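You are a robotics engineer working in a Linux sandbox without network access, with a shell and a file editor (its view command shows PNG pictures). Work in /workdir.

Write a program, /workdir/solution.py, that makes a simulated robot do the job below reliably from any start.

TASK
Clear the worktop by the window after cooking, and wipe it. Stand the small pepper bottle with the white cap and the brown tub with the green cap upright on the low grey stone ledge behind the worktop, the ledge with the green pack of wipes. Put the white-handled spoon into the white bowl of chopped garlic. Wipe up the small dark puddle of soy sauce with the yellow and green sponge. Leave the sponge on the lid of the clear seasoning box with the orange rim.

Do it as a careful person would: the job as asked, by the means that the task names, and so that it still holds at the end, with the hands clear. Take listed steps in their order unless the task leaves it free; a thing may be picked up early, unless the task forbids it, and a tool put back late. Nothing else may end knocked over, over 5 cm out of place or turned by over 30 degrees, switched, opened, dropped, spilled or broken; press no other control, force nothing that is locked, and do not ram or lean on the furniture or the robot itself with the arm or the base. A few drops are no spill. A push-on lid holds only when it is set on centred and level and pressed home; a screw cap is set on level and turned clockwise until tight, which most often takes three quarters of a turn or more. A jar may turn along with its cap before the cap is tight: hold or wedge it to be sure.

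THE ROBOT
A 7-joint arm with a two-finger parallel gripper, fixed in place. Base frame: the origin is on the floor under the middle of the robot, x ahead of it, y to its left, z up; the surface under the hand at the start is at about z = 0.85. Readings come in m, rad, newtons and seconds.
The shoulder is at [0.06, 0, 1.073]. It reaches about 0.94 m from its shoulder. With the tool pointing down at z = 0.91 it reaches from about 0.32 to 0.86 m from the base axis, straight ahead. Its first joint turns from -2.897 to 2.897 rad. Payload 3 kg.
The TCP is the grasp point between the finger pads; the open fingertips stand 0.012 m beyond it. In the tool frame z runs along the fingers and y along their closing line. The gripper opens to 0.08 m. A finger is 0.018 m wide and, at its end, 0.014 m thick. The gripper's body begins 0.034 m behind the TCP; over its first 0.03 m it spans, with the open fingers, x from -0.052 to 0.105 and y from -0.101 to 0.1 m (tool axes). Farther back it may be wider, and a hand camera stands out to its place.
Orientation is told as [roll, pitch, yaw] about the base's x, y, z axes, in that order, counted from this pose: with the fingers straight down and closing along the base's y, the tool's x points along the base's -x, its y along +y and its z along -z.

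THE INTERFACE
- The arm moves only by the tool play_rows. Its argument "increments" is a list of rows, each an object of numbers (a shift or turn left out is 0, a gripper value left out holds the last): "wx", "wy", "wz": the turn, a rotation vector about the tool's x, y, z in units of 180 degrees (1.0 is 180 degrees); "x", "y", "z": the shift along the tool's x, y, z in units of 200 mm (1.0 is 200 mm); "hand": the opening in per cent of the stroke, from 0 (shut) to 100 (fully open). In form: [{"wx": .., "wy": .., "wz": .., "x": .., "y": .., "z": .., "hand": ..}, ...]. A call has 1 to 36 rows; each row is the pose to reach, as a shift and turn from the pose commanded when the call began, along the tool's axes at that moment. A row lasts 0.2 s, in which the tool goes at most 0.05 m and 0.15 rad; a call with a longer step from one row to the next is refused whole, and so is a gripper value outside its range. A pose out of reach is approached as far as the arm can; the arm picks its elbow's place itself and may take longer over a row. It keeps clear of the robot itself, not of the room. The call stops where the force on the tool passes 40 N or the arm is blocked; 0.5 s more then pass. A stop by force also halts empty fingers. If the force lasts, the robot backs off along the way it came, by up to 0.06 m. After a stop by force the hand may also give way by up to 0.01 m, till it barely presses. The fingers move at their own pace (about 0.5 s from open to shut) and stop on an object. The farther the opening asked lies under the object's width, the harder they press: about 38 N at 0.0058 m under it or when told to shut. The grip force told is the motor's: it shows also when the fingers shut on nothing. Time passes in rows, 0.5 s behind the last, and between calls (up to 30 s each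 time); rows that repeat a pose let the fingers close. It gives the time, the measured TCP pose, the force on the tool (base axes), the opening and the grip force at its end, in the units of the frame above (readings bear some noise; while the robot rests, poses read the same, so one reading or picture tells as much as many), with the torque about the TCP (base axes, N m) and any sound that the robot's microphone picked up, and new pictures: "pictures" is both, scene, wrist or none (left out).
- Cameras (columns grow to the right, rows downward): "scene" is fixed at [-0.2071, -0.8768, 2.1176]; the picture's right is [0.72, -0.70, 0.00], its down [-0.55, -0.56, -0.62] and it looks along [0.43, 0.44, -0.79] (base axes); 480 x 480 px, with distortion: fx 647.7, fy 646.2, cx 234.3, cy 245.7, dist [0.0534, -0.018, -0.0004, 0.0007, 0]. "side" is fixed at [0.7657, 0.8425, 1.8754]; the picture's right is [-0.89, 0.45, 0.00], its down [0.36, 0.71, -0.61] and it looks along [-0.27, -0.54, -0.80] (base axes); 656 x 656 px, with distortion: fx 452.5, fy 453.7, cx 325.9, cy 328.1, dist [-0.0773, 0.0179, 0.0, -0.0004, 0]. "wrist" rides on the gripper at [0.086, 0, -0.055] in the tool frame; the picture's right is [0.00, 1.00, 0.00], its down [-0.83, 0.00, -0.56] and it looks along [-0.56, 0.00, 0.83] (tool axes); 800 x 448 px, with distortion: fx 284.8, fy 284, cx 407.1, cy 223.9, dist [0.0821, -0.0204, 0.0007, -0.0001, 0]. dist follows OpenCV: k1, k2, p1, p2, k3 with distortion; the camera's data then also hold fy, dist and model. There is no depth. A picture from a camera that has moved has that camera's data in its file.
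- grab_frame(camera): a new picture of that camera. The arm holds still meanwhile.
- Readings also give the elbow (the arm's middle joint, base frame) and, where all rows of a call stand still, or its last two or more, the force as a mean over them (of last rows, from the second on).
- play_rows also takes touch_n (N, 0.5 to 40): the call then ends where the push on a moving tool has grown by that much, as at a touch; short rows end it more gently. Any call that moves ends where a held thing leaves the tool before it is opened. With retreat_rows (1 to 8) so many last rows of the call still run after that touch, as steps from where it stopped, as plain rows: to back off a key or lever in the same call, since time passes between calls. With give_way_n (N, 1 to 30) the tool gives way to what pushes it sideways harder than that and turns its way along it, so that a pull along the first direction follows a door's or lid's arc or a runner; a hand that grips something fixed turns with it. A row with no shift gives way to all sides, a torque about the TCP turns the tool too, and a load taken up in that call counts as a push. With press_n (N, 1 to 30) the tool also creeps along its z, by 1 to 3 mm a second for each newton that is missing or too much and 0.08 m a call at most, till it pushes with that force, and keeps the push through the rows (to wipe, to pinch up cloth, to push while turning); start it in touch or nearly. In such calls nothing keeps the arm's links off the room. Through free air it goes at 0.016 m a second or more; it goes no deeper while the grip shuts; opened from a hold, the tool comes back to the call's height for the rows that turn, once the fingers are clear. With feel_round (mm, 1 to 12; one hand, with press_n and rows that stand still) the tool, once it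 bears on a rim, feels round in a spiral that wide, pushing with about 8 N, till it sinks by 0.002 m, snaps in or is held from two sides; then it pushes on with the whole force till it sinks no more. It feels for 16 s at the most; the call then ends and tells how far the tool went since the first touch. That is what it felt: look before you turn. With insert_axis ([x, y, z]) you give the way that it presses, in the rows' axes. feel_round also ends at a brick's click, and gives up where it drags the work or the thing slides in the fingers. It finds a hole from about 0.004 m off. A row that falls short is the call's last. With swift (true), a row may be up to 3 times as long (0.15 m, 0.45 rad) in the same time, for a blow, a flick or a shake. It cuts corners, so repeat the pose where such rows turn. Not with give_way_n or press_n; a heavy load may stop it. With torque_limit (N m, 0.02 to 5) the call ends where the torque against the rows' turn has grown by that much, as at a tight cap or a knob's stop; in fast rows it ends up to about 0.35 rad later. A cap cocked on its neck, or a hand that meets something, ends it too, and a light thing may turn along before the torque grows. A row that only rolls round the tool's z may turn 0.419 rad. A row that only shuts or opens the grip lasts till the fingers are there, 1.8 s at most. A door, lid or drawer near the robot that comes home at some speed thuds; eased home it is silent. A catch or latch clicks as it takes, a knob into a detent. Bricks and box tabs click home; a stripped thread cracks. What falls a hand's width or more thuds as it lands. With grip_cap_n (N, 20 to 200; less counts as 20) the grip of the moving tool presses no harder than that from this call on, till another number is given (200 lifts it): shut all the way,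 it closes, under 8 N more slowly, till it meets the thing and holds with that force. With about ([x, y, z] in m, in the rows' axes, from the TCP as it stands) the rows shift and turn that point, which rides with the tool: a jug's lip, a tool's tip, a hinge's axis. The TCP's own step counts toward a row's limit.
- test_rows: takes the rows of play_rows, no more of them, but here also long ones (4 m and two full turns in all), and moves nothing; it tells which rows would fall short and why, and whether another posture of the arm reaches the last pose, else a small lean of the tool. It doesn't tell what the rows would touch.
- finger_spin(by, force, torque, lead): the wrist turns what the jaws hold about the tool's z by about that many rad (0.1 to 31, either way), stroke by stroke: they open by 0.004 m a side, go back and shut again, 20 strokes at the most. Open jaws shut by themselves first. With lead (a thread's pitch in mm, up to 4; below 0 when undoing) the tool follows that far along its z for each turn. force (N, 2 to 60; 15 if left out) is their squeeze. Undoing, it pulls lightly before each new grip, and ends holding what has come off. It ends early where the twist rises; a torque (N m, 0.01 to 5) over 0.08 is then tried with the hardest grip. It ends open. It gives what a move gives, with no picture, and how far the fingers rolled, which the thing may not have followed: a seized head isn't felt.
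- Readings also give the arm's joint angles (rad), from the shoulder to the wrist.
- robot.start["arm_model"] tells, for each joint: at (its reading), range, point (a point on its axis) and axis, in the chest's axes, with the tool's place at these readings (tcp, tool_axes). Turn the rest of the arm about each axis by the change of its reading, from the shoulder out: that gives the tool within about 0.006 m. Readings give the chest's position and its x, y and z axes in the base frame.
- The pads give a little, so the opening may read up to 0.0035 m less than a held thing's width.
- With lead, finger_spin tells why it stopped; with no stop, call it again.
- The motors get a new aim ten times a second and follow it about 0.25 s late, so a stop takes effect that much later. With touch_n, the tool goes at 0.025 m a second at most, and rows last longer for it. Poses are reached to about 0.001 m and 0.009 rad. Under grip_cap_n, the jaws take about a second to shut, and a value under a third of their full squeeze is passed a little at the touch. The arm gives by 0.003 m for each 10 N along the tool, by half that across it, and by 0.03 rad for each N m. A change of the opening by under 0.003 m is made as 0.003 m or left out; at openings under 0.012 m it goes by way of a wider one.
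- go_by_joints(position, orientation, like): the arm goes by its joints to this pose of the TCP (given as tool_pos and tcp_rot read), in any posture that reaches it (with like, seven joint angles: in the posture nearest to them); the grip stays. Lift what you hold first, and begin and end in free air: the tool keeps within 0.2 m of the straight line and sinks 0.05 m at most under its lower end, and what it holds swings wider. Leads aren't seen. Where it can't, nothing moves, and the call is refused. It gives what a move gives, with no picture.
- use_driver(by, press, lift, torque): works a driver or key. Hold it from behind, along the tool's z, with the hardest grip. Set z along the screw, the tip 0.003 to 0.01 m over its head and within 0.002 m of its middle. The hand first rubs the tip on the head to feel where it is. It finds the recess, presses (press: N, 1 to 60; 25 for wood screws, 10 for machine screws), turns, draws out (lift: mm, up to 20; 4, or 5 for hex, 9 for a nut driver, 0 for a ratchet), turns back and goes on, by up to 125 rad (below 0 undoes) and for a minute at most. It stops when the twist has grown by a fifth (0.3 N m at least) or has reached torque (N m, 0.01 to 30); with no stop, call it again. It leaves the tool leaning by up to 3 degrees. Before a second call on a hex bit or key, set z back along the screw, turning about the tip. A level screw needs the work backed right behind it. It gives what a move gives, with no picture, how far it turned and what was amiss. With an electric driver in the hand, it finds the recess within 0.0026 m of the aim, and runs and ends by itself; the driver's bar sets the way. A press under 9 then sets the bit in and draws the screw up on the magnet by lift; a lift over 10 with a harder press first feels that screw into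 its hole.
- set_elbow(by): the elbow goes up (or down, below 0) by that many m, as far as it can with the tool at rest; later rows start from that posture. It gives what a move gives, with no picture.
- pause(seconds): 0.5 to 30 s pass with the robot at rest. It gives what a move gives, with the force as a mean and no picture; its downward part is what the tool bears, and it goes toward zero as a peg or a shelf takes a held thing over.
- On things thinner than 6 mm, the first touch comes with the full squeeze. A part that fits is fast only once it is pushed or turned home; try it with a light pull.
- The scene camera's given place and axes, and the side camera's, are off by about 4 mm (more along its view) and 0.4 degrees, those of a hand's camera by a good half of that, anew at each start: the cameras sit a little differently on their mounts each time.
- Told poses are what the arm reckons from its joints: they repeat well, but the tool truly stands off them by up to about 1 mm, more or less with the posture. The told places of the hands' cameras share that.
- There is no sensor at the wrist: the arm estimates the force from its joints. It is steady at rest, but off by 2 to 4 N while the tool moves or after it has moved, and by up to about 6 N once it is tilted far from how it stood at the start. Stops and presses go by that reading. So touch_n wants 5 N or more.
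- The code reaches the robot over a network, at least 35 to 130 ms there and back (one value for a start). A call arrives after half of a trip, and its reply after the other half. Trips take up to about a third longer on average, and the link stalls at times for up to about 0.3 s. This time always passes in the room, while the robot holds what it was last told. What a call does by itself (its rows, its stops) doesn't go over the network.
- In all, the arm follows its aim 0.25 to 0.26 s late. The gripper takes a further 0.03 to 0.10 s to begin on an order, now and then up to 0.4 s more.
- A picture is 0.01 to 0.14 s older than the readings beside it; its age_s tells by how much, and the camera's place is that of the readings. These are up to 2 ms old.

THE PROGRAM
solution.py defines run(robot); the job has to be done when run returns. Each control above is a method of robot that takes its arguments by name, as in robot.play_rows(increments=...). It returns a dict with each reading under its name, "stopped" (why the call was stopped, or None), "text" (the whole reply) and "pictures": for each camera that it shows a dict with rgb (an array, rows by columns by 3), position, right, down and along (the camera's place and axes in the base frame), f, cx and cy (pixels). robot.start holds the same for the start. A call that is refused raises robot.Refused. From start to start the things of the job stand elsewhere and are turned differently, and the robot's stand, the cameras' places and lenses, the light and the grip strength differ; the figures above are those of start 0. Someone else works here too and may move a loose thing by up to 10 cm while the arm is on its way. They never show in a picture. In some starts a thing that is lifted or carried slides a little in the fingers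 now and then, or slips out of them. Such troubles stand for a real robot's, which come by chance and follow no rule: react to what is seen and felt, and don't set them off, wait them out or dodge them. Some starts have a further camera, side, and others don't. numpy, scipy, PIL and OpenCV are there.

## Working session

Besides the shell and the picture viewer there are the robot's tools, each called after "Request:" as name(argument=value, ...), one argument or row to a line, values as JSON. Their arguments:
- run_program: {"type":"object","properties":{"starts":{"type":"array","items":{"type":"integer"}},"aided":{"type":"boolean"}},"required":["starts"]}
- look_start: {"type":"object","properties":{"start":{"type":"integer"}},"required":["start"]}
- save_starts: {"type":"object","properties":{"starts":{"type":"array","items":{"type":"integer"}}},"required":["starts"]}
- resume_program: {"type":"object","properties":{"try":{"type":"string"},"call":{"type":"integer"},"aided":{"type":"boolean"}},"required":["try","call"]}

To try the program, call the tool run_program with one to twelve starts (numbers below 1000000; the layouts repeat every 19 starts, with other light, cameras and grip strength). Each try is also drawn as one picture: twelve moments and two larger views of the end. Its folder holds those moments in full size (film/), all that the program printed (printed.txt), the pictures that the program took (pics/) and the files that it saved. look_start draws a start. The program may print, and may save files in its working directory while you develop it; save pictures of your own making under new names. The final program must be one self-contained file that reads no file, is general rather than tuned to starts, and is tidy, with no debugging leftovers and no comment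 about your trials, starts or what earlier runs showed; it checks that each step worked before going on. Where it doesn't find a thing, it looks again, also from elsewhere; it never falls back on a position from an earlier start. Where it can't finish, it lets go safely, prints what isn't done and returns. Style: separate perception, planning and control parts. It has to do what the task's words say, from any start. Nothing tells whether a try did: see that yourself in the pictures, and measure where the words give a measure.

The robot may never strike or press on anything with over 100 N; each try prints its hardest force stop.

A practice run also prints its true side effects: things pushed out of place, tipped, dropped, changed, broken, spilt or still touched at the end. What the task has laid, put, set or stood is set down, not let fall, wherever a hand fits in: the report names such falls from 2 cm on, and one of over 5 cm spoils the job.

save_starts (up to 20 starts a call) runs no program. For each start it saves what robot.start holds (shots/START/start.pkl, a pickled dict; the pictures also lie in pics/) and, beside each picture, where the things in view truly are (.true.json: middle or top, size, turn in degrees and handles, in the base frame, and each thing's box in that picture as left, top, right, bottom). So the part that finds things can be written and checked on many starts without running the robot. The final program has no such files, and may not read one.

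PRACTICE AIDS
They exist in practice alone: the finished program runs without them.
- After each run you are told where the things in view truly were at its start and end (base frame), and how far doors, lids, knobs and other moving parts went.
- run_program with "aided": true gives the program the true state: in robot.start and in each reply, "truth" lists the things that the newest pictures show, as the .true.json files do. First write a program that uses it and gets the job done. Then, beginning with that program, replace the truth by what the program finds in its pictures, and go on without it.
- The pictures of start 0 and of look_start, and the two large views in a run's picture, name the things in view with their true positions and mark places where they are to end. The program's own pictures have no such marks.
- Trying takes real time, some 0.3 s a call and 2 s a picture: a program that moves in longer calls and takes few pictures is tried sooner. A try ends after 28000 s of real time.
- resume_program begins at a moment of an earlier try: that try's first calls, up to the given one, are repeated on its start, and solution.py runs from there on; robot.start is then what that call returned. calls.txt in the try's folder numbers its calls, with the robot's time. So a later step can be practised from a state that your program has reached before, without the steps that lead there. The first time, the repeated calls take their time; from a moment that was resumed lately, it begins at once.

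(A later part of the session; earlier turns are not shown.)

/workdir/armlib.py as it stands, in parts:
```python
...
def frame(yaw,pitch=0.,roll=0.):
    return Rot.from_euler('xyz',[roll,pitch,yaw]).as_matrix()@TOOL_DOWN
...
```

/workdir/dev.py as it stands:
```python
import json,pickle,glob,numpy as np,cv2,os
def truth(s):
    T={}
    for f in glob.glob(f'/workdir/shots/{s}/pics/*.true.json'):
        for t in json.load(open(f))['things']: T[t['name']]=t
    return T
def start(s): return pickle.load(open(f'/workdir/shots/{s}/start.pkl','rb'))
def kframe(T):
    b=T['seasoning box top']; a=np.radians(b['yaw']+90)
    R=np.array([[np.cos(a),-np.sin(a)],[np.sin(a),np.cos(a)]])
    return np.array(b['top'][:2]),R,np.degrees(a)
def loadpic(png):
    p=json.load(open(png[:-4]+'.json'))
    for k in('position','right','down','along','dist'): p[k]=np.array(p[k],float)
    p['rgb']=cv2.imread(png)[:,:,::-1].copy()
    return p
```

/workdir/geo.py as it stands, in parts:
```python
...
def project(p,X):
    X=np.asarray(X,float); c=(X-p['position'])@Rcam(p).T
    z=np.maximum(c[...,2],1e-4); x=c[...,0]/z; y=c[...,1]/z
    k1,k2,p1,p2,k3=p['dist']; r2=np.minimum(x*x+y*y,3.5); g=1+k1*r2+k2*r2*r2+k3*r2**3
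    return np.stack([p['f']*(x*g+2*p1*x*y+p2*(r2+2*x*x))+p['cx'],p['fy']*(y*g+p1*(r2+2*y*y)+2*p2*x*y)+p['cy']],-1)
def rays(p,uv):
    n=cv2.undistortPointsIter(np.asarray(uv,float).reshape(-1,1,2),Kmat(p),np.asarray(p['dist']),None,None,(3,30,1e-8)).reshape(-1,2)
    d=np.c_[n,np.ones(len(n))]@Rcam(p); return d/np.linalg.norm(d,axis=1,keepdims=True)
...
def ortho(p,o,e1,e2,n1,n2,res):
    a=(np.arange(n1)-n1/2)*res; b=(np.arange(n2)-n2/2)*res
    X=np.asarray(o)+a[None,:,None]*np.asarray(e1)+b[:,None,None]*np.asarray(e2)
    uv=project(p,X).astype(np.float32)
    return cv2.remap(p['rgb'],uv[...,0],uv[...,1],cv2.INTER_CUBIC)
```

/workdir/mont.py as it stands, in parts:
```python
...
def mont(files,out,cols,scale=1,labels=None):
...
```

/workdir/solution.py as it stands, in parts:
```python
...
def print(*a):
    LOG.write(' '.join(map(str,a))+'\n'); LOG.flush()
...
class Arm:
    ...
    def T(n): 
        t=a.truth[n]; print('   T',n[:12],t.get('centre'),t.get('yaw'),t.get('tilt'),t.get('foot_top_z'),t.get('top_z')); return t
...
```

Request:
run_program(
  starts=[1,2,3,4,6,7,8,9,10,11],
  aided=true,
)

```text
start 1: the program ran to its end; ended at 127 s after 61 calls; force stops 0; side effects: none; picture: runs/006_start1/film.png
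truly, at the start (base frame, m): white pepper bottle middle [0.46, -0.103, 0.903], turned -70.0 degrees; stone ledge top [0.74, 0.23, 0.885], turned -90.0 degrees; chicken powder tub middle [0.409, 0.236, 0.895], turned 53.0 degrees; white-handled spoon middle [0.394, 0.056, 0.934], turned 82.0 degrees; white bowl middle [0.403, -0.245, 0.884], turned 84.0 degrees; sponge middle [0.358, -0.649, 0.866]; seasoning box top top [0.436, 0.006, 0.932], turned -90.0 degrees; seasoning box lid middle [0.436, 0.006, 0.93], turned to -0.0 degrees (shut 0.0, open 105.0); seasoning box clasp middle [0.534, 0.006, 0.935], turned to 88.0 degrees (shut 0.0, open 90.0); lid middle [0.46, -0.103, 0.951], turned -70.0 degrees; lid middle [0.409, 0.236, 0.935], turned 53.0 degrees; lid middle [0.604, -0.066, 0.973], turned -90.0 degrees; wipes pack lid middle [0.622, 0.146, 0.951], turned to -0.0 degrees (shut 0.0, open 150.0); wipes lid frame middle [0.622, 0.147, 0.947], turned -90.0 degrees; stock cup middle [0.472, 0.036, 0.889], turned -90.0 degrees; pepper cup middle [0.393, 0.036, 0.889], turned -90.0 degrees
truly, at the end (base frame, m): white pepper bottle middle [0.635, 0.02, 0.938], turned -165.0 degrees; chicken powder tub middle [0.635, 0.286, 0.93], turned 53.0 degrees; white-handled spoon middle [0.392, -0.205, 0.914], turned -75.0 degrees; white bowl middle [0.403, -0.245, 0.884], turned 84.0 degrees; sponge middle [0.437, 0.005, 0.949]; seasoning box top top [0.436, 0.006, 0.932], turned -90.0 degrees; seasoning box lid middle [0.436, 0.006, 0.93], turned to -0.0 degrees (shut 0.0, open 105.0); seasoning box clasp middle [0.534, 0.006, 0.935], turned to 88.0 degrees (shut 0.0, open 90.0); little plastic spoon middle [0.431, 0.006, 0.886], turned -142.0 degrees; lid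 middle [0.604, -0.066, 0.973], turned -90.0 degrees; seasoning box middle [0.439, 0.006, 0.889], turned -90.0 degrees; salt cup middle [0.393, -0.026, 0.889], turned -90.0 degrees; sugar cup middle [0.472, -0.026, 0.889], turned -90.0 degrees; pepper cup middle [0.393, 0.036, 0.889], turned -90.0 degrees; stock cup middle [0.472, 0.036, 0.889], turned -90.0 degrees; lid middle [0.635, 0.02, 0.986], turned -165.0 degrees
truly, parts that move: seasoning box lid turns from 0 (shut) to 105 (open) degrees: -0 at the start, -0 to -0 on the way, -0 at the end; seasoning box clasp turns from 0 (shut) to 90 (open) degrees: 88 at the start, 88 to 88 on the way, 88 at the end; wipes pack lid turns from 0 (shut) to 150 (open) degrees: -0 at the start, -0 to -0 on the way, -0 at the end; light switch rocker turns from -7 (shut) to 7 (open) degrees: 7 at the start, 7 to 7 on the way, 7 at the end; narrow cupboard door turns from 0 (shut) to 108 (open) degrees: 0 at the start, 0 to 0 on the way, 0 at the end

start 2: the program ran to its end; ended at 140 s after 62 calls; force stops 0; side effects: none; picture: runs/006_start2/film.png
truly, at the start (base frame, m): white pepper bottle middle [0.41, -0.01, 0.903], turned -90.0 degrees; stone ledge top [0.69, 0.33, 0.885], turned -90.0 degrees; chicken powder tub middle [0.344, 0.291, 0.895], turned -39.0 degrees; white-handled spoon middle [0.392, 0.109, 0.94], turned -123.0 degrees; white bowl middle [0.374, -0.167, 0.884], turned 112.0 degrees; sponge middle [0.299, -0.516, 0.866]; seasoning box top top [0.386, 0.106, 0.932], turned -90.0 degrees; lid middle [0.41, -0.01, 0.951], turned -90.0 degrees; lid middle [0.554, 0.034, 0.973], turned -90.0 degrees; lid middle [0.632, -0.146, 1.111], turned -125.0 degrees; seasoning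 box lid middle [0.386, 0.106, 0.93], turned to -0.0 degrees (shut 0.0, open 105.0); five-spice jar middle [0.554, 0.034, 0.933], turned -90.0 degrees; seasoning box clasp middle [0.484, 0.106, 0.935], turned to 88.0 degrees (shut 0.0, open 90.0); soy sauce bottle middle [0.632, -0.146, 1.001], turned -125.0 degrees; sugar cup middle [0.422, 0.074, 0.889], turned -90.0 degrees; salt cup middle [0.343, 0.074, 0.889], turned -90.0 degrees
truly, at the end (base frame, m): white pepper bottle middle [0.587, 0.122, 0.938], turned -179.0 degrees; stone ledge top [0.69, 0.33, 0.885], turned -90.0 degrees; chicken powder tub middle [0.586, 0.386, 0.93], turned -45.0 degrees; white-handled spoon middle [0.364, -0.127, 0.914], turned -75.0 degrees; white bowl middle [0.374, -0.167, 0.884], turned 112.0 degrees; sponge middle [0.388, 0.107, 0.949]; seasoning box top top [0.386, 0.106, 0.932], turned -90.0 degrees; seasoning box lid middle [0.386, 0.106, 0.93], turned to -0.0 degrees (shut 0.0, open 105.0); seasoning box clasp middle [0.484, 0.106, 0.935], turned to 88.0 degrees (shut 0.0, open 90.0); lid middle [0.554, 0.034, 0.973], turned -90.0 degrees; seasoning box middle [0.388, 0.106, 0.889], turned -90.0 degrees; sugar cup middle [0.422, 0.074, 0.889], turned -90.0 degrees; salt cup middle [0.343, 0.074, 0.889], turned -90.0 degrees; stock cup middle [0.422, 0.136, 0.889], turned -90.0 degrees; pepper cup middle [0.343, 0.136, 0.889], turned -90.0 degrees; lid middle [0.587, 0.122, 0.986], turned -179.0 degrees
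truly, parts that move: seasoning box lid turns from 0 (shut) to 105 (open) degrees: -0 at the start, -0 to -0 on the way, -0 at the end; seasoning box clasp turns from 0 (shut) to 90 (open) degrees: 88 at the start, 88 to 88 on the way, 88 at the end; light switch rocker turns from -7 (shut) to 7 (open) degrees: 7 at the start, 7 to 7 on the way, 7 at the end; wipes pack lid turns from 0 (shut) to 150 (open) degrees: -0 at the start, -0 to -0 on the way, -0 at the end; narrow cupboard door turns from 0 (shut) to 108 (open) degrees: 0 at the start, 0 to 0 on the way, 0 at the end

start 3: the program ran to its end; ended at 129 s after 61 calls; force stops 0; side effects: none; picture: runs/006_start3/film.png
truly, at the start (base frame, m): white pepper bottle middle [0.439, -0.069, 0.903], turned 156.0 degrees; stone ledge top [0.74, 0.28, 0.885], turned -90.0 degrees; chicken powder tub middle [0.366, 0.221, 0.895], turned 114.0 degrees; white-handled spoon middle [0.471, 0.125, 0.934], turned 78.0 degrees; white bowl middle [0.449, -0.221, 0.884], turned -14.0 degrees; sponge middle [0.377, -0.623, 0.866]; seasoning box top top [0.436, 0.056, 0.932], turned -90.0 degrees; wipes pack lid middle [0.622, 0.196, 0.95], turned to -0.0 degrees (shut 0.0, open 150.0); wipes lid frame middle [0.622, 0.197, 0.947], turned -90.0 degrees; seasoning box clasp middle [0.534, 0.056, 0.935], turned to 88.0 degrees (shut 0.0, open 90.0); kitchen wipes pack middle [0.62, 0.197, 0.915]; lid middle [0.604, -0.016, 0.973], turned -90.0 degrees; seasoning box lid middle [0.436, 0.056, 0.93], turned to -0.0 degrees (shut 0.0, open 105.0); lid middle [0.366, 0.221, 0.935], turned 114.0 degrees; stock cup middle [0.472, 0.086, 0.889], turned -90.0 degrees; five-spice jar middle [0.604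, -0.016, 0.933], turned -90.0 degrees
truly, at the end (base frame, m): white pepper bottle middle [0.641, 0.069, 0.938], turned 89.0 degrees; chicken powder tub middle [0.635, 0.335, 0.93], turned 113.0 degrees; white-handled spoon middle [0.437, -0.181, 0.914], turned -76.0 degrees; white bowl middle [0.449, -0.221, 0.884], turned -15.0 degrees; sponge middle [0.438, 0.055, 0.949]; seasoning box top top [0.436, 0.056, 0.932], turned -90.0 degrees; seasoning box lid middle [0.436, 0.056, 0.93], turned to -0.0 degrees (shut 0.0, open 105.0); seasoning box clasp middle [0.534, 0.056, 0.935], turned to 88.0 degrees (shut 0.0, open 90.0); little plastic spoon middle [0.431, 0.056, 0.886], turned -143.0 degrees; lid middle [0.604, -0.016, 0.973], turned -90.0 degrees; seasoning box middle [0.439, 0.056, 0.889], turned -90.0 degrees; salt cup middle [0.393, 0.024, 0.889], turned -90.0 degrees; sugar cup middle [0.472, 0.024, 0.889], turned -90.0 degrees; pepper cup middle [0.393, 0.086, 0.889], turned -90.0 degrees; stock cup middle [0.472, 0.086, 0.889], turned -90.0 degrees; lid middle [0.641, 0.069, 0.986], turned 89.0 degrees
truly, parts that move: wipes pack lid turns from 0 (shut) to 150 (open) degrees: -0 at the start, -0 to -0 on the way, -0 at the end; seasoning box clasp turns from 0 (shut) to 90 (open) degrees: 88 at the start, 88 to 88 on the way, 88 at the end; seasoning box lid turns from 0 (shut) to 105 (open) degrees: -0 at the start, -0 to -0 on the way, -0 at the end; light switch rocker turns from -7 (shut) to 7 (open) degrees: 7 at the start, 7 to 7 on the way, 7 at the end; narrow cupboard door turns from 0 (shut) to 108 (open) degrees: 0 at the start, 0 to 0 on the way, 0 at the end

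start 4: the program ran to its end; ended at 127 s after 61 calls; force stops 0; side effects: none; picture: runs/006_start4/film.png
truly, at the start (base frame, m): white pepper bottle middle [0.267, 0.25, 0.903], turned 176.0 degrees; stone ledge top [0.255, 0.721, 0.885], turned -45.0 degrees; chicken powder tub middle [0.001, 0.462, 0.895], turned 2.0 degrees; white-handled spoon middle [0.197, 0.386, 0.939], turned 62.0 degrees; white bowl middle [0.369, 0.127, 0.884], turned 15.0 degrees; sponge middle [0.583, -0.165, 0.866]; seasoning box top top [0.198, 0.348, 0.932], turned -45.0 degrees; lid middle [0.55, 0.344, 1.111], turned -80.0 degrees; lid middle [0.267, 0.25, 0.951], turned 176.0 degrees; light switch rocker middle [0.606, 0.244, 0.967], turned to 7.0 degrees (shut -7.0, open 7.0); soy sauce bottle middle [0.55, 0.344, 1.001], turned -80.0 degrees; crumpled tissue middle [0.56, 0.089, 0.872], its own corners [[0.544, 0.059, 0.854], [0.565, 0.08, 0.853], [0.591, 0.128, 0.851], [0.539, 0.113, 0.864]], 26% lying open; lid middle [0.368, 0.415, 0.973], turned -45.0 degrees; starch bag middle [0.613, 0.158, 0.934], turned -42.0 degrees; seasoning box lid middle [0.198, 0.348, 0.93], turned to -0.0 degrees (shut 0.0, open 105.0); five-spice jar middle [0.368, 0.415, 0.933], turned -45.0 degrees
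truly, at the end (base frame, m): white pepper bottle middle [0.325, 0.501, 0.938], turned 87.0 degrees; stone ledge top [0.255, 0.721, 0.885], turned -45.0 degrees; chicken powder tub middle [0.141, 0.688, 0.93], turned 2.0 degrees; white-handled spoon middle [0.332, 0.148, 0.914], turned -30.0 degrees; white bowl middle [0.369, 0.127, 0.884], turned 15.0 degrees; sponge middle [0.197, 0.348, 0.949]; seasoning box top top [0.198, 0.348, 0.932], turned -45.0 degrees; seasoning box lid middle [0.198, 0.348, 0.93], turned to -0.0 degrees (shut 0.0, open 105.0); seasoning box clasp middle [0.267, 0.418, 0.935], turned to 88.0 degrees (shut 0.0, open 90.0); little plastic spoon middle [0.195, 0.344, 0.886], turned -97.0 degrees; lid middle [0.368, 0.415, 0.973], turned -45.0 degrees; seasoning box middle [0.199, 0.35, 0.889], turned -45.0 degrees; salt cup middle [0.19, 0.295, 0.889], turned -45.0 degrees; pepper cup middle [0.146, 0.339, 0.889], turned -45.0 degrees; sugar cup middle [0.246, 0.351, 0.889], turned -45.0 degrees; stock cup middle [0.202, 0.395, 0.889], turned -45.0 degrees
truly, parts that move: light switch rocker turns from -7 (shut) to 7 (open) degrees: 7 at the start, 7 to 7 on the way, 7 at the end; seasoning box lid turns from 0 (shut) to 105 (open) degrees: -0 at the start, -0 to -0 on the way, -0 at the end; wipes pack lid turns from 0 (shut) to 150 (open) degrees: -0 at the start, -0 to -0 on the way, -0 at the end; seasoning box clasp turns from 0 (shut) to 90 (open) degrees: 88 at the start, 88 to 88 on the way, 88 at the end; narrow cupboard door turns from 0 (shut) to 108 (open) degrees: 0 at the start, 0 to 0 on the way, 0 at the end

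start 6: the program ran to its end; ended at 124 s after 61 calls; force stops 0; side effects: none; picture: runs/006_start6/film.png
truly, at the start (base frame, m): white pepper bottle middle [0.399, -0.1, 0.903], turned 3.0 degrees; stone ledge top [0.74, 0.23, 0.885], turned -90.0 degrees; chicken powder tub middle [0.38, 0.17, 0.895], turned -90.0 degrees; white-handled spoon middle [0.423, 0.053, 0.94], turned -8.0 degrees; white bowl middle [0.398, -0.257, 0.884], turned -11.0 degrees; sponge middle [0.346, -0.679, 0.866]; seasoning box top top [0.436, 0.006, 0.932], turned -90.0 degrees; lid middle [0.38, 0.17, 0.935], turned -90.0 degrees; wipes pack lid middle [0.622, 0.146, 0.951], turned to -0.0 degrees (shut 0.0, open 150.0); wipes lid frame middle [0.622, 0.147, 0.947], turned -90.0 degrees; seasoning box lid middle [0.436, 0.006, 0.93], turned to -0.0 degrees (shut 0.0, open 105.0); kitchen wipes pack middle [0.62, 0.147, 0.915]; pepper cup middle [0.393, 0.036, 0.889], turned -90.0 degrees; seasoning box clasp middle [0.534, 0.006, 0.935], turned to 88.0 degrees (shut 0.0, open 90.0); stock cup middle [0.472, 0.036, 0.889], turned -90.0 degrees; little plastic spoon middle [0.431, 0.006, 0.886], turned -142.0 degrees
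truly, at the end (base frame, m): white pepper bottle middle [0.401, -0.101, 0.903], turned 4.0 degrees; stone ledge top [0.74, 0.23, 0.885], turned -90.0 degrees; chicken powder tub middle [0.636, 0.283, 0.93], turned -101.0 degrees; white-handled spoon middle [0.387, -0.217, 0.914], turned -75.0 degrees; white bowl middle [0.398, -0.257, 0.884], turned -11.0 degrees; sponge middle [0.435, 0.007, 0.949]; seasoning box top top [0.436, 0.006, 0.932], turned -90.0 degrees; seasoning box lid middle [0.436, 0.006, 0.93], turned to -0.0 degrees (shut 0.0, open 105.0); lid middle [0.401, -0.101, 0.951], turned 4.0 degrees; seasoning box clasp middle [0.534, 0.006, 0.935], turned to 88.0 degrees (shut 0.0, open 90.0); lid middle [0.603, -0.067, 0.973], turned -90.0 degrees; little plastic spoon middle [0.431, 0.006, 0.886], turned -142.0 degrees; seasoning box middle [0.439, 0.006, 0.889], turned -90.0 degrees; sugar cup middle [0.472, -0.026, 0.889], turned -90.0 degrees; stock cup middle [0.472, 0.036, 0.889], turned -90.0 degrees; salt cup middle [0.393, -0.026, 0.889], turned -90.0 degrees
truly, parts that move: wipes pack lid turns from 0 (shut) to 150 (open) degrees: -0 at the start, -0 to -0 on the way, -0 at the end; seasoning box lid turns from 0 (shut) to 105 (open) degrees: -0 at the start, -0 to -0 on the way, -0 at the end; seasoning box clasp turns from 0 (shut) to 90 (open) degrees: 88 at the start, 88 to 88 on the way, 88 at the end; light switch rocker turns from -7 (shut) to 7 (open) degrees: 7 at the start, 7 to 7 on the way, 7 at the end; narrow cupboard door turns from 0 (shut) to 108 (open) degrees: 0 at the start, 0 to 0 on the way, 0 at the end; hob power key slides from 0 (shut) to 2 (open) mm: -0 at the start, -0 to -0 on the way, -0 at the end

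start 7: the program ran to its end; ended at 129 s after 61 calls; force stops 0; side effects: none; picture: runs/006_start7/film.png
truly, at the start (base frame, m): white pepper bottle middle [0.392, 0.314, 0.903], turned -46.0 degrees; stone ledge top [0.325, 0.721, 0.885], turned -45.0 degrees; chicken powder tub middle [0.118, 0.472, 0.895], turned -103.0 degrees; white-handled spoon middle [0.265, 0.354, 0.94], turned -8.0 degrees; white bowl middle [0.36, 0.156, 0.884], turned -45.0 degrees; sponge middle [0.707, -0.151, 0.866]; seasoning box top top [0.268, 0.348, 0.932], turned -45.0 degrees; lid middle [0.438, 0.415, 0.973], turned -45.0 degrees; seasoning box clasp middle [0.338, 0.418, 0.935], turned to 88.0 degrees (shut 0.0, open 90.0); lid middle [0.392, 0.314, 0.951], turned -46.0 degrees; seasoning box lid middle [0.268, 0.348, 0.93], turned to -0.0 degrees (shut 0.0, open 105.0); lid middle [0.621, 0.344, 1.111], turned -80.0 degrees; five-spice jar middle [0.438, 0.415, 0.933], turned -45.0 degrees; wipes pack lid middle [0.301, 0.578, 0.951], turned to -0.0 degrees (shut 0.0, open 150.0); wipes lid frame middle [0.3, 0.579, 0.947], turned -45.0 degrees; sugar cup middle [0.317, 0.351, 0.889], turned -45.0 degrees
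truly, at the end (base frame, m): white pepper bottle middle [0.398, 0.501, 0.938], turned -136.0 degrees; stone ledge top [0.325, 0.721, 0.885], turned -45.0 degrees; chicken powder tub middle [0.21, 0.688, 0.93], turned -103.0 degrees; white-handled spoon middle [0.324, 0.178, 0.914], turned -30.0 degrees; white bowl middle [0.36, 0.156, 0.884], turned -45.0 degrees; sponge middle [0.268, 0.348, 0.949]; seasoning box top top [0.268, 0.348, 0.932], turned -45.0 degrees; seasoning box lid middle [0.268, 0.348, 0.93], turned to -0.0 degrees (shut 0.0, open 105.0); seasoning box clasp middle [0.338, 0.418, 0.935], turned to 88.0 degrees (shut 0.0, open 90.0); lid middle [0.439, 0.415, 0.973], turned -44.0 degrees; seasoning box middle [0.27, 0.35, 0.889], turned -45.0 degrees; stock cup middle [0.273, 0.395, 0.889], turned -45.0 degrees; sugar cup middle [0.317, 0.351, 0.889], turned -45.0 degrees; pepper cup middle [0.217, 0.339, 0.889], turned -45.0 degrees; salt cup middle [0.261, 0.295, 0.889], turned -45.0 degrees; lid middle [0.398, 0.501, 0.986], turned -136.0 degrees
truly, parts that move: seasoning box clasp turns from 0 (shut) to 90 (open) degrees: 88 at the start, 88 to 88 on the way, 88 at the end; seasoning box lid turns from 0 (shut) to 105 (open) degrees: -0 at the start, -0 to -0 on the way, -0 at the end; wipes pack lid turns from 0 (shut) to 150 (open) degrees: -0 at the start, -0 to -0 on the way, -0 at the end; light switch rocker turns from -7 (shut) to 7 (open) degrees: 7 at the start, 7 to 7 on the way, 7 at the end; narrow cupboard door turns from 0 (shut) to 108 (open) degrees: 0 at the start, 0 to 0 on the way, 0 at the end

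start 8: the program ran to its end; ended at 130 s after 61 calls; force stops 0; side effects: none; picture: runs/006_start8/film.png
truly, at the start (base frame, m): white pepper bottle middle [0.375, 0.368, 0.903], turned -168.0 degrees; stone ledge top [0.325, 0.792, 0.885], turned -45.0 degrees; chicken powder tub middle [0.144, 0.547, 0.895], turned -134.0 degrees; white-handled spoon middle [0.233, 0.433, 0.94], turned 24.0 degrees; white bowl middle [0.452, 0.209, 0.884], turned -116.0 degrees; sponge middle [0.741, -0.095, 0.866]; seasoning box top top [0.268, 0.419, 0.932], turned -45.0 degrees; lid middle [0.144, 0.547, 0.935], turned -134.0 degrees; seasoning box lid middle [0.268, 0.419, 0.93], turned to -0.0 degrees (shut 0.0, open 105.0); pepper cup middle [0.217, 0.409, 0.889], turned -45.0 degrees; salt cup middle [0.261, 0.365, 0.889], turned -45.0 degrees; little plastic spoon middle [0.265, 0.415, 0.886], turned -97.0 degrees; seasoning box middle [0.27, 0.421, 0.889], turned -45.0 degrees; stock cup middle [0.273, 0.465, 0.889], turned -45.0 degrees; seasoning box clasp middle [0.338, 0.488, 0.935], turned to 88.0 degrees (shut 0.0, open 90.0); lid middle [0.375, 0.368, 0.951], turned -168.0 degrees
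truly, at the end (base frame, m): white pepper bottle middle [0.399, 0.57, 0.938], turned 102.0 degrees; chicken powder tub middle [0.212, 0.758, 0.93], turned -134.0 degrees; white-handled spoon middle [0.416, 0.229, 0.914], turned -30.0 degrees; white bowl middle [0.452, 0.209, 0.884], turned -116.0 degrees; sponge middle [0.267, 0.417, 0.949]; seasoning box top top [0.268, 0.419, 0.932], turned -45.0 degrees; seasoning box lid middle [0.268, 0.419, 0.93], turned to -0.0 degrees (shut 0.0, open 105.0); seasoning box clasp middle [0.338, 0.488, 0.935], turned to 88.0 degrees (shut 0.0, open 90.0); little plastic spoon middle [0.265, 0.415, 0.886], turned -97.0 degrees; lid middle [0.438, 0.486, 0.973], turned -45.0 degrees; seasoning box middle [0.27, 0.421, 0.889], turned -45.0 degrees; salt cup middle [0.261, 0.365, 0.889], turned -45.0 degrees; sugar cup middle [0.317, 0.421, 0.889], turned -45.0 degrees; pepper cup middle [0.217, 0.409, 0.889], turned -45.0 degrees; stock cup middle [0.273, 0.465, 0.889], turned -45.0 degrees; lid middle [0.399, 0.57, 0.986], turned 102.0 degrees
truly, parts that move: seasoning box lid turns from 0 (shut) to 105 (open) degrees: -0 at the start, -0 to -0 on the way, -0 at the end; seasoning box clasp turns from 0 (shut) to 90 (open) degrees: 88 at the start, 88 to 88 on the way, 88 at the end; light switch rocker turns from -7 (shut) to 7 (open) degrees: 7 at the start, 7 to 7 on the way, 7 at the end; wipes pack lid turns from 0 (shut) to 150 (open) degrees: -0 at the start, -0 to -0 on the way, -0 at the end; narrow cupboard door turns from 0 (shut) to 108 (open) degrees: 0 at the start, 0 to 0 on the way, 0 at the end

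start 9: the program ran to its end; ended at 121 s after 61 calls; force stops 0; side effects: none; picture: runs/006_start9/film.png
truly, at the start (base frame, m): white pepper bottle middle [0.389, 0.301, 0.903], turned -133.0 degrees; chicken powder tub middle [0.147, 0.427, 0.895], turned 96.0 degrees; white-handled spoon middle [0.233, 0.362, 0.94], turned 24.0 degrees; white bowl middle [0.416, 0.143, 0.884], turned 33.0 degrees; sponge middle [0.663, -0.196, 0.866]; seasoning box top top [0.268, 0.348, 0.932], turned -45.0 degrees; lid middle [0.389, 0.301, 0.951], turned -133.0 degrees; lid middle [0.438, 0.415, 0.973], turned -45.0 degrees; seasoning box clasp middle [0.337, 0.418, 0.935], turned to 88.0 degrees (shut 0.0, open 90.0); lid middle [0.621, 0.344, 1.111], turned -80.0 degrees; seasoning box lid middle [0.268, 0.348, 0.93], turned to -0.0 degrees (shut 0.0, open 105.0); five-spice jar middle [0.438, 0.415, 0.933], turned -45.0 degrees; sugar cup middle [0.317, 0.351, 0.889], turned -45.0 degrees; salt cup middle [0.261, 0.295, 0.889], turned -45.0 degrees; little plastic spoon middle [0.265, 0.344, 0.886], turned -97.0 degrees; seasoning box middle [0.27, 0.35, 0.889], turned -45.0 degrees
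truly, at the end (base frame, m): white pepper bottle middle [0.401, 0.501, 0.938], turned 137.0 degrees; chicken powder tub middle [0.211, 0.687, 0.93], turned 96.0 degrees; white-handled spoon middle [0.38, 0.164, 0.914], turned -31.0 degrees; white bowl middle [0.416, 0.143, 0.884], turned 33.0 degrees; sponge middle [0.268, 0.35, 0.949]; seasoning box top top [0.268, 0.348, 0.932], turned -45.0 degrees; seasoning box lid middle [0.268, 0.348, 0.93], turned to -0.0 degrees (shut 0.0, open 105.0); seasoning box clasp middle [0.337, 0.418, 0.935], turned to 88.0 degrees (shut 0.0, open 90.0); lid middle [0.438, 0.415, 0.973], turned -45.0 degrees; little plastic spoon middle [0.265, 0.344, 0.886], turned -97.0 degrees; seasoning box middle [0.27, 0.35, 0.889], turned -45.0 degrees; sugar cup middle [0.317, 0.351, 0.889], turned -45.0 degrees; salt cup middle [0.261, 0.295, 0.889], turned -45.0 degrees; stock cup middle [0.273, 0.395, 0.889], turned -45.0 degrees; pepper cup middle [0.217, 0.339, 0.889], turned -45.0 degrees; lid middle [0.401, 0.501, 0.986], turned 137.0 degrees
truly, parts that move: seasoning box clasp turns from 0 (shut) to 90 (open) degrees: 88 at the start, 88 to 88 on the way, 88 at the end; seasoning box lid turns from 0 (shut) to 105 (open) degrees: -0 at the start, -0 to -0 on the way, -0 at the end; wipes pack lid turns from 0 (shut) to 150 (open) degrees: -0 at the start, -0 to -0 on the way, -0 at the end; light switch rocker turns from -7 (shut) to 7 (open) degrees: 7 at the start, 7 to 7 on the way, 7 at the end; narrow cupboard door turns from 0 (shut) to 108 (open) degrees: 0 at the start, 0 to 0 on the way, 0 at the end

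start 10: the program ran to its end; ended at 130 s after 61 calls; force stops 0; side effects: none; picture: runs/006_start10/film.png
truly, at the start (base frame, m): white pepper bottle middle [0.36, 0.14, 0.903], turned -90.0 degrees; stone ledge top [0.64, 0.48, 0.885], turned -90.0 degrees; chicken powder tub middle [0.27, 0.461, 0.895], turned 133.0 degrees; white-handled spoon middle [0.281, 0.282, 0.934], turned 152.0 degrees; white bowl middle [0.365, -0.004, 0.884], turned -2.0 degrees; sponge middle [0.267, -0.456, 0.866]; seasoning box top top [0.336, 0.256, 0.932], turned -90.0 degrees; lid middle [0.582, 0.004, 1.111], turned -125.0 degrees; light switch rocker middle [0.551, -0.106, 0.967], turned to 7.0 degrees (shut -7.0, open 7.0); soy sauce bottle middle [0.582, 0.004, 1.001], turned -125.0 degrees; starch bag middle [0.495, -0.172, 0.934], turned -87.0 degrees; crumpled tissue middle [0.409, -0.183, 0.872], its own corners [[0.377, -0.193, 0.854], [0.407, -0.193, 0.853], [0.459, -0.178, 0.851], [0.411, -0.151, 0.864]], 26% lying open; lid middle [0.36, 0.14, 0.951], turned -90.0 degrees; lid middle [0.504, 0.184, 0.973], turned -90.0 degrees; lid middle [0.465, -0.5, 1.117], turned -90.0 degrees; noodle packet middle [0.44, -0.37, 0.866], turned -82.0 degrees
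truly, at the end (base frame, m): white pepper bottle middle [0.535, 0.271, 0.938], turned -180.0 degrees; stone ledge top [0.64, 0.48, 0.885], turned -90.0 degrees; chicken powder tub middle [0.536, 0.536, 0.93], turned 133.0 degrees; white-handled spoon middle [0.355, 0.036, 0.914], turned -74.0 degrees; white bowl middle [0.365, -0.004, 0.884], turned -2.0 degrees; sponge middle [0.336, 0.257, 0.949]; seasoning box top top [0.336, 0.256, 0.932], turned -90.0 degrees; seasoning box lid middle [0.336, 0.256, 0.93], turned to -0.0 degrees (shut 0.0, open 105.0); seasoning box clasp middle [0.434, 0.256, 0.935], turned to 88.0 degrees (shut 0.0, open 90.0); little plastic spoon middle [0.331, 0.256, 0.886], turned -142.0 degrees; lid middle [0.504, 0.184, 0.973], turned -90.0 degrees; seasoning box middle [0.339, 0.257, 0.889], turned -90.0 degrees; sugar cup middle [0.372, 0.224, 0.889], turned -90.0 degrees; salt cup middle [0.293, 0.224, 0.889], turned -90.0 degrees; stock cup middle [0.372, 0.286, 0.889], turned -90.0 degrees; pepper cup middle [0.293, 0.286, 0.889], turned -90.0 degrees
truly, parts that move: light switch rocker turns from -7 (shut) to 7 (open) degrees: 7 at the start, 7 to 7 on the way, 7 at the end; seasoning box lid turns from 0 (shut) to 105 (open) degrees: -0 at the start, -0 to -0 on the way, -0 at the end; seasoning box clasp turns from 0 (shut) to 90 (open) degrees: 88 at the start, 88 to 88 on the way, 88 at the end; wipes pack lid turns from 0 (shut) to 150 (open) degrees: -0 at the start, -0 to -0 on the way, -0 at the end; narrow cupboard door turns from 0 (shut) to 108 (open) degrees: 0 at the start, 0 to 0 on the way, 0 at the end

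start 11: the program ran to its end; ended at 124 s after 61 calls; force stops 0; side effects: none; picture: runs/006_start11/film.png
truly, at the start (base frame, m): white pepper bottle middle [0.369, 0.293, 0.903], turned -47.0 degrees; stone ledge top [0.325, 0.721, 0.885], turned -45.0 degrees; chicken powder tub middle [0.139, 0.484, 0.895], turned 41.0 degrees; white-handled spoon middle [0.247, 0.351, 0.94], turned 1.0 degrees; white bowl middle [0.442, 0.144, 0.884], turned -41.0 degrees; sponge middle [0.699, -0.217, 0.866]; seasoning box top top [0.268, 0.348, 0.932], turned -45.0 degrees; seasoning box clasp middle [0.338, 0.418, 0.935], turned to 88.0 degrees (shut 0.0, open 90.0); seasoning box lid middle [0.268, 0.348, 0.93], turned to -0.0 degrees (shut 0.0, open 105.0); lid middle [0.438, 0.415, 0.973], turned -45.0 degrees; lid middle [0.369, 0.293, 0.951], turned -47.0 degrees; lid middle [0.139, 0.484, 0.935], turned 41.0 degrees; wipes pack lid middle [0.301, 0.578, 0.951], turned to -0.0 degrees (shut 0.0, open 150.0); wipes lid frame middle [0.3, 0.579, 0.947], turned -45.0 degrees; stock cup middle [0.273, 0.395, 0.889], turned -45.0 degrees; little plastic spoon middle [0.265, 0.344, 0.886], turned -97.0 degrees
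truly, at the end (base frame, m): white pepper bottle middle [0.399, 0.499, 0.938], turned -137.0 degrees; stone ledge top [0.325, 0.721, 0.885], turned -45.0 degrees; chicken powder tub middle [0.211, 0.687, 0.93], turned 41.0 degrees; white-handled spoon middle [0.406, 0.165, 0.914], turned -30.0 degrees; white bowl middle [0.442, 0.144, 0.884], turned -41.0 degrees; sponge middle [0.269, 0.349, 0.949]; seasoning box top top [0.268, 0.348, 0.932], turned -45.0 degrees; seasoning box lid middle [0.268, 0.348, 0.93], turned to -0.0 degrees (shut 0.0, open 105.0); seasoning box clasp middle [0.338, 0.418, 0.935], turned to 88.0 degrees (shut 0.0, open 90.0); little plastic spoon middle [0.265, 0.344, 0.886], turned -97.0 degrees; lid middle [0.438, 0.415, 0.973], turned -45.0 degrees; seasoning box middle [0.27, 0.35, 0.889], turned -45.0 degrees; sugar cup middle [0.317, 0.351, 0.889], turned -45.0 degrees; stock cup middle [0.273, 0.395, 0.889], turned -45.0 degrees; salt cup middle [0.261, 0.295, 0.889], turned -45.0 degrees; pepper cup middle [0.217, 0.339, 0.889], turned -45.0 degrees
truly, parts that move: seasoning box clasp turns from 0 (shut) to 90 (open) degrees: 88 at the start, 88 to 88 on the way, 88 at the end; seasoning box lid turns from 0 (shut) to 105 (open) degrees: -0 at the start, -0 to -0 on the way, -0 at the end; wipes pack lid turns from 0 (shut) to 150 (open) degrees: -0 at the start, -0 to -0 on the way, -0 at the end; light switch rocker turns from -7 (shut) to 7 (open) degrees: 7 at the start, 7 to 7 on the way, 7 at the end; hob power key slides from 0 (shut) to 2 (open) mm: -0 at the start, -0 to -0 on the way, -0 at the end; narrow cupboard door turns from 0 (shut) to 108 (open) degrees: 0 at the start, 0 to 0 on the way, 0 at the end
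```

```bash
cd /workdir; for s in 1 2 3 4 6 7 8 9 10 11; do echo "== $s"; grep -E "MOVED|STOP|SOUND|puddle \[" runs/006_start$s/log.txt | grep -v "MOVED.*white-handled" | cut -c1-190;  grep -E "^(shut|lift|over)" runs/006_start$s/log.txt | sed -E 's/ [0-9.]+ \[.*\] F \[.*\] w / /' | tr '\n' ';'; echo; done; head -12 runs/006_start6/log.txt | cut -c1-200
```

```text
== 1
puddle [ 0.35882739 -0.44868199  0.85      ] -0.07717260787992497 -0.45468198874296434
   STOP 81.9 [0.3585, -0.6489, 0.8728] stopped in row 3: the held thing left the tool; the commanded pose is now the measured one
shut 0.0427 30.4 ;lift 0.0415 33.3 ;over 0.0415 32.9 ;shut 0.0538 32.9 ;lift 0.0538 33.9 ;over 0.0537 33.1 ;shut 0.0142 33.2 ;lift 0.0142 32.9 ;shut 0.0415 6.5 stopped in row 3: the held thing left the tool; the commande;lift 0.0417 6.8 ;
== 2
puddle [ 0.31015041 -0.35157982  0.85      ] -0.07584958757884525 -0.4575798156234837
shut 0.0437 39.4 ;lift 0.0373 39.8 ;over 0.0373 39.8 ;shut 0.0529 39.3 ;lift 0.0529 40.2 ;over 0.0462 38.9 ;shut 0.0138 40.1 ;lift 0.0138 40.3 ;shut 0.0394 7.4 ;lift 0.0392 7.1 ;
== 3
puddle [ 0.36565167 -0.39923062  0.85      ] -0.07034832535885172 -0.4552306220095694
   STOP 85.8 [0.3768, -0.6225, 0.8725] stopped in row 3: the held thing left the tool; the commanded pose is now the measured one
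shut 0.0445 32.0 ;lift 0.0445 32.5 ;over 0.0445 32.7 ;shut 0.0538 32.9 ;lift 0.0538 32.9 ;over 0.0538 32.9 ;shut 0.014 33.5 ;lift 0.014 33.2 ;shut 0.039 7.6 stopped in row 3: the held thing left the tool; the commande;lift 0.039 7.9 ;
== 4
puddle [ 0.46945113 -0.03234822  0.85      ] -0.07700186654223043 -0.46089174055063
shut 0.0486 27.2 ;lift 0.0486 27.1 ;over 0.0486 26.8 ;shut 0.0528 26.6 ;lift 0.0528 27.1 ;over 0.0526 26.4 ;shut 0.0141 26.9 ;lift 0.0141 27.3 ;shut 0.0411 7.0 ;lift 0.0411 7.4 ;
== 6
   STOP 23.0 [0.399, -0.1, 1.0179] stopped in row 5: the held thing left the tool; the commanded pose is now the measured one
puddle [ 0.36097086 -0.45503201  0.85      ] -0.07502914476827521 -0.46103201146679407
shut 0.0442 38.1 ;lift 0.0 28.8 stopped in row 5: the held thing left the tool; the commande;over 0.0 29.1 ;shut 0.0541 37.9 ;lift 0.0541 37.9 ;over 0.0456 37.5 ;shut 0.0138 38.1 ;lift 0.0138 37.8 ;shut 0.0417 6.5 ;lift 0.0417 6.6 ;
== 7
puddle [ 0.53801035 -0.03092671  0.85      ] -0.07701549636803874 -0.45886779661016935
shut 0.0442 33.8 ;lift 0.0442 34.4 ;over 0.0442 33.6 ;shut 0.0537 33.5 ;lift 0.0537 33.5 ;over 0.0537 34.3 ;shut 0.0139 34.9 ;lift 0.0139 33.3 ;shut 0.0418 7.0 ;lift 0.0418 6.5 ;
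== 8
puddle [0.54489699 0.04065756 0.85      ] -0.07173277144273672 -0.46332424392662364
shut 0.0489 27.7 ;lift 0.0489 28.0 ;over 0.0489 28.1 ;shut 0.0543 27.6 ;lift 0.0543 27.8 ;over 0.054 27.4 ;shut 0.0141 28.0 ;lift 0.0141 27.7 ;shut 0.0417 7.0 ;lift 0.0417 6.8 ;
== 9
puddle [ 0.54070287 -0.03056477  0.85      ] -0.07485566502463055 -0.46051576354679796
shut 0.0439 43.7 ;lift 0.0439 44.3 ;over 0.0439 43.3 ;shut 0.053 44.2 ;lift 0.053 44.1 ;over 0.0529 44.7 ;shut 0.0138 43.9 ;lift 0.0138 44.2 ;shut 0.0415 6.8 ;lift 0.0415 6.5 ;
== 10
puddle [ 0.25954227 -0.20306171  0.85      ] -0.07645772594752187 -0.45906171039844507
shut 0.0443 42.9 ;lift 0.0443 42.7 ;over 0.044 42.6 ;shut 0.0527 43.0 ;lift 0.0527 42.2 ;over 0.0524 42.2 ;shut 0.0143 43.2 ;lift 0.0143 42.9 ;shut 0.0415 6.4 ;lift 0.0415 7.0 ;
== 11
puddle [ 0.54173056 -0.03050596  0.85      ] -0.07408739739256391 -0.4612008691453404
shut 0.0445 23.1 ;lift 0.0445 22.7 ;over 0.0442 23.2 ;shut 0.0541 22.5 ;lift 0.0541 23.3 ;over 0.0541 23.4 ;shut 0.014 23.1 ;lift 0.014 23.0 ;shut 0.0419 7.1 ;lift 0.0416 6.8 ;
   T white pepper [0.399, -0.1, 0.903] 3.0 0 [0.85, 0.956] None
   T white pepper [0.399, -0.1, 0.903] 3.0 0 [0.85, 0.956] None
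down 20.2 [0.3997, -0.0998, 0.9347] F [-0.2, 0.2, 1.8] w 0.0801 0.1 
   T white pepper [0.399, -0.1, 0.903] 3.0 0 [0.85, 0.956] None
shut 21.6 [0.3996, -0.1, 0.9343] F [-0.2, -0.1, 1.8] w 0.0442 38.1 
   STOP 23.0 [0.399, -0.1, 1.0179] stopped in row 5: the held thing left the tool; the commanded pose is now the measured one
lift 23.0 [0.399, -0.1, 1.0179] F [-1.6, -1.1, 1.7] w 0.0 28.8 stopped in row 5: the held thing left the tool; the commande
   T white pepper [0.401, -0.101, 0.903] 4.0 0 [0.85, 0.956] None
over 26.8 [0.6364, 0.0208, 0.994] F [-0.6, -0.5, 1.6] w 0.0 29.1 
   T white pepper [0.401, -0.101, 0.903] 4.0 0 [0.85, 0.956] None
touch 29.1 [0.6352, 0.0214, 0.9593] F [-0.9, -0.4, 1.6] w 0.0 28.8 
open 30.5 [0.6351, 0.0214, 0.9591] F [-0.2, 1.2, 2.3] w 0.0801 0.0 
```

```bash
cd /workdir; cat > inhand.py <<'E'
import json,sys,numpy as np
from armlib import frame
for d in sys.argv[1:]:
    print('==',d); last=None
    for l in open(d+'/truth.jsonl'):
        r=json.loads(l)
        if r['w']>0.07 : continue
        R=frame(r['rot'][2],r['rot'][1],r['rot'][0])
        for t in r['truth']:
            if t['name'] in('white pepper bottle','chicken powder tub','white-handled spoon','sponge'):
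                e=R.T@(np.array(t['centre'])-r['pos'])
                if np.linalg.norm(e[:2])<0.06 and abs(e[2])<0.075: print(f"[{r['t']} {t['name'][:7]} {np.round(e*1000).astype(int)} tl{t.get('tilt')} w{r['w']*1000:.0f}]",end=' ')
    print()
E
python3 inhand.py runs/006_start{2,6,1,11}; grep -E "touch|T white pep|T chick" runs/006_start2/log.txt | head -18 | cut -c1-110; grep -h "MOVED.*white-handled" runs/006_start*/log.txt | head -5
```

```text
== runs/006_start2
[26.3 white p [-1 -1 42] tl0 w37] [30.2 white p [-1  1 43] tl0 w37] [44.0 chicken [ 1  1 22] tl0 w53] [47.8 chicken [ 0  0 31] tl1 w46] [62.8 white-h [-45  -1   8] tl0 w40] [65.6 white-h [-46   0   8] tl1 w14] [76.9 white-h [-45   0   8] tl19 w14] [79.5 white-h [-46   0   7] tl19 w14] [81.0 white-h [-46   1  10] tl19 w32] [98.6 sponge [0 0 9] tlNone w39] [107.1 sponge [1 0 4] tlNone w39] [113.2 sponge [-1  0 10] tlNone w39] [123.4 sponge [1 0 5] tlNone w39] [129.4 sponge [-1  0 10] tlNone w39] 
== runs/006_start6
[41.3 chicken [ 1  0 22] tl1 w54] [44.7 chicken [ 1  0 38] tl1 w46] [55.2 white-h [-45  -1   7] tl0 w40] [57.9 white-h [-45   0   7] tl3 w14] [62.2 white-h [-45   0   7] tl19 w14] [64.7 white-h [-45   0   7] tl19 w14] [66.1 white-h [-46   0   9] tl19 w32] [81.4 sponge [0 0 8] tlNone w42] [92.3 sponge [ 3 -1  5] tlNone w42] [98.3 sponge [1 1 9] tlNone w42] [108.2 sponge [ 3 -1  5] tlNone w42] [114.2 sponge [1 0 9] tlNone w42] 
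== runs/006_start1
[23.5 white p [ 0  0 33] tl0 w42] [27.4 white p [ 0  0 33] tl0 w42] [41.7 chicken [ 0 -1 22] tl0 w54] [44.7 chicken [ 0  0 22] tl1 w54] [56.4 white-h [-44   1  14] tl12 w40] [59.2 white-h [-44   0  13] tl13 w14] [65.5 white-h [-44   0  13] tl20 w14] [68.3 white-h [-44  -1  13] tl19 w14] [69.7 white-h [-43   0  19] tl19 w32] [83.5 sponge [0 0 7] tlNone w42] [94.0 sponge [1 0 2] tlNone w41] [100.2 sponge [0 0 7] tlNone w41] [110.6 sponge [1 0 2] tlNone w41] [116.8 sponge [0 0 6] tlNone w41] 
== runs/006_start11
[24.9 white p [ 0  0 31] tl0 w44] [28.8 white p [ 0  0 31] tl0 w44] [42.1 chicken [ 0  0 22] tl0 w54] [45.2 chicken [ 0  0 22] tl0 w54] [57.0 white-h [-45   0   8] tl0 w40] [59.8 white-h [-45   1   8] tl1 w14] [63.1 white-h [-46   1   8] tl19 w14] [65.6 white-h [-45   0   8] tl19 w14] [67.0 white-h [-45   0  10] tl19 w32] [81.1 sponge [-1  0  7] tlNone w42] [91.3 sponge [0 0 3] tlNone w42] [97.4 sponge [0 0 7] tlNone w42] [107.2 sponge [1 0 3] tlNone w42] [113.4 sponge [0 0 7] tlNone w42] 
   T white pepper [0.41, -0.01, 0.903] -90.0 0 [0.85, 0.956] None
   T white pepper [0.41, -0.01, 0.903] -90.0 0 [0.85, 0.956] None
   T white pepper [0.41, -0.01, 0.903] -90.0 0 [0.85, 0.956] None
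   T white pepper [0.411, -0.009, 1.037] -88.0 0 [0.984, 1.09] None
   T white pepper [0.586, 0.122, 0.952] -178.0 0 [0.899, 1.005] None
touch 31.9 [0.5854, 0.1212, 0.9808] F [0.3, 0.2, 1.3] w 0.0373 39.6 stopped in row 5: the force on the tool ch
   T white pepper [0.587, 0.122, 0.938] -179.0 0 [0.885, 0.991] None
   T chicken powd [0.344, 0.291, 0.895] -39.0 0 [0.85, 0.94] None
   T chicken powd [0.344, 0.291, 0.895] -39.0 0 [0.85, 0.94] None
   T chicken powd [0.344, 0.291, 0.895] -39.0 0 [0.85, 0.94] None
   T chicken powd [0.343, 0.291, 1.058] -39.0 0 [1.013, 1.103] None
   T chicken powd [0.586, 0.386, 0.945] -45.0 1 [0.9, 0.991] None
touch 49.5 [0.5865, 0.3855, 0.9613] F [1.2, 0.1, 1.7] w 0.0462 38.5 stopped in row 6: the force on the tool ch
   T chicken powd [0.586, 0.386, 0.93] -45.0 0 [0.885, 0.975] None
touch 103.9 [0.3102, -0.4319, 0.8737] F [-0.4, 1.2, 2.2] w 0.0394 6.3 stopped in row 5: the force on the tool 
touch 120.4 [0.3108, -0.4323, 0.8728] F [-0.1, 1.5, 4.2] w 0.0394 7.7 stopped in row 6: the force on the tool 
touch 136.1 [0.3869, 0.1063, 0.9549] F [0.6, 1.0, 2.6] w 0.0394 7.7 stopped in row 8: the force on the tool ch
```

```bash
cd /workdir; cat >> dev.py <<'E'
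def runpics(d,cam='wrist'):
    recs=[json.loads(l) for l in open(d+'/truth.jsonl')]
    recs=[r for r in recs if cam in r['cams']]
    fs=sorted(glob.glob(d+f'/pics/*_{cam}.png'))
    assert len(fs)==len(recs),(len(fs),len(recs))
    return list(zip(fs,recs))
E
cat > st1.py <<'E'
from dev import *; from geo import *; from mont import *
import sys,time
from scipy import ndimage as ndi
def fingermask(shape):
    m=np.ones(shape[:2],np.uint8)
    cv2.fillPoly(m,[np.array([(240,296),(310,296),(312,385),(225,448),(90,448)]),np.array([(574,296),(504,296),(502,385),(590,448),(725,448)])],0)
    return m
def sweep(ref,others,zs):
    h,w=ref['rgb'].shape[:2]
    uv=np.stack(np.meshgrid(np.arange(0,w,2)+.5,np.arange(0,h,2)+.5),-1)
    d=rays(ref,uv.reshape(-1,2)).reshape(h//2,w//2,3).astype(np.float32)
    def prep(p):
        g=np.log(cv2.GaussianBlur(p['rgb'].astype(np.float32),(0,0),1.0)+8); return g-cv2.GaussianBlur(g,(0,0),5)
    G=cv2.resize(prep(ref),(w//2,h//2),interpolation=cv2.INTER_AREA); ok=cv2.resize(fingermask((h,w)),(w//2,h//2))>0
    box=lambda a:cv2.blur(a,(5,5))
    gg=box((G*G).sum(2)); O=[prep(o) for o in others]; M=fingermask((h,w))
    S=np.zeros((len(zs),len(others),h//2,w//2),np.float32)
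    for i,z in enumerate(zs):
        X=ref['position'].astype(np.float32)+d*z
        for j,o in enumerate(others):
            q=project(o,X).astype(np.float32)
            W=cv2.remap(O[j],q[...,0],q[...,1],cv2.INTER_LINEAR); m=cv2.remap(M,q[...,0],q[...,1],cv2.INTER_NEAREST)
            S[i,j]=np.where(m>0,box((G*W).sum(2))/np.sqrt((gg+3e-4)*(box((W*W).sum(2))+3e-4)),0)
    S=np.sort(S,1)[:,-2:].mean(1)
    k=S.argmax(0); best=S.max(0)
    far=np.abs(np.arange(len(zs))[:,None,None]-k)>3
    second=np.where(far,S,-1).max(0)
    good=ok&(best>0.75)&(second<best-0.12)&(k>0)&(k<len(zs)-1)
    return (ref['position']+d*zs[k][...,None]),good
ims=[]
for s in map(int,sys.argv[1:]):
    rp=runpics(f'runs/006_start{s}'); P=[loadpic(f) for f,r in rp[1:8]]
    o,R,a=kframe(truth(s)); U=np.r_[R[:,0],0];V=np.r_[R[:,1],0]
    c=np.r_[o,0.885]+0.15*U-0.15*V
    st=[]
    for p in P:
        im=ortho(p,c,V,U,750,400,0.002).astype(np.float32); m=ortho(dict(p,rgb=fingermask(p['rgb'].shape)),c,V,U,750,400,0.002)
        im/=np.median(im[m>0],0)/100; im[m==0]=np.nan; st.append(im)
    ims.append(np.clip(np.nan_to_num(np.nanmedian(st,0)),0,255).astype(np.uint8)[:,:,::-1])
    t=time.time(); H=np.zeros((200,375)); N=np.zeros((200,375))
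    zs=1/np.linspace(1/0.2,1/1.0,110)
    pts=[]
    for i in range(7):
        X,g=sweep(P[i],[P[j] for j in range(i-2,i+3) if j!=i and 0<=j<7],zs); pts.append(X[g])
    from scipy.spatial import cKDTree
    keep=[]
    for i in range(7):
        T=cKDTree(np.concatenate(pts[:i]+pts[i+1:])); dd,_=T.query(pts[i],k=3); keep.append(pts[i][dd[:,2]<0.007])
    X=np.concatenate(keep); print(time.time()-t,len(X))
    iu=((X-c)@U/0.004+100).astype(int); iv=((X-c)@V/0.004+187).astype(int); k=(iu>=0)&(iu<200)&(iv>=0)&(iv<375)
    np.maximum.at(H,(iu[k],iv[k]),X[k,2])
    v=cv2.applyColorMap(np.clip((H-0.82)/0.3*255,0,255).astype(np.uint8),cv2.COLORMAP_JET); v[H==0]=0
    ims.append(cv2.resize(v,None,fx=2,fy=2,interpolation=0))
mont(ims,'v/a.png',2)
E
python3 st1.py 1 7 10 2>&1 | grep -v -i "warn\|nanmed"
```

```text
20.870748043060303 99714
21.05059289932251 99031
20.768397092819214 91153
```

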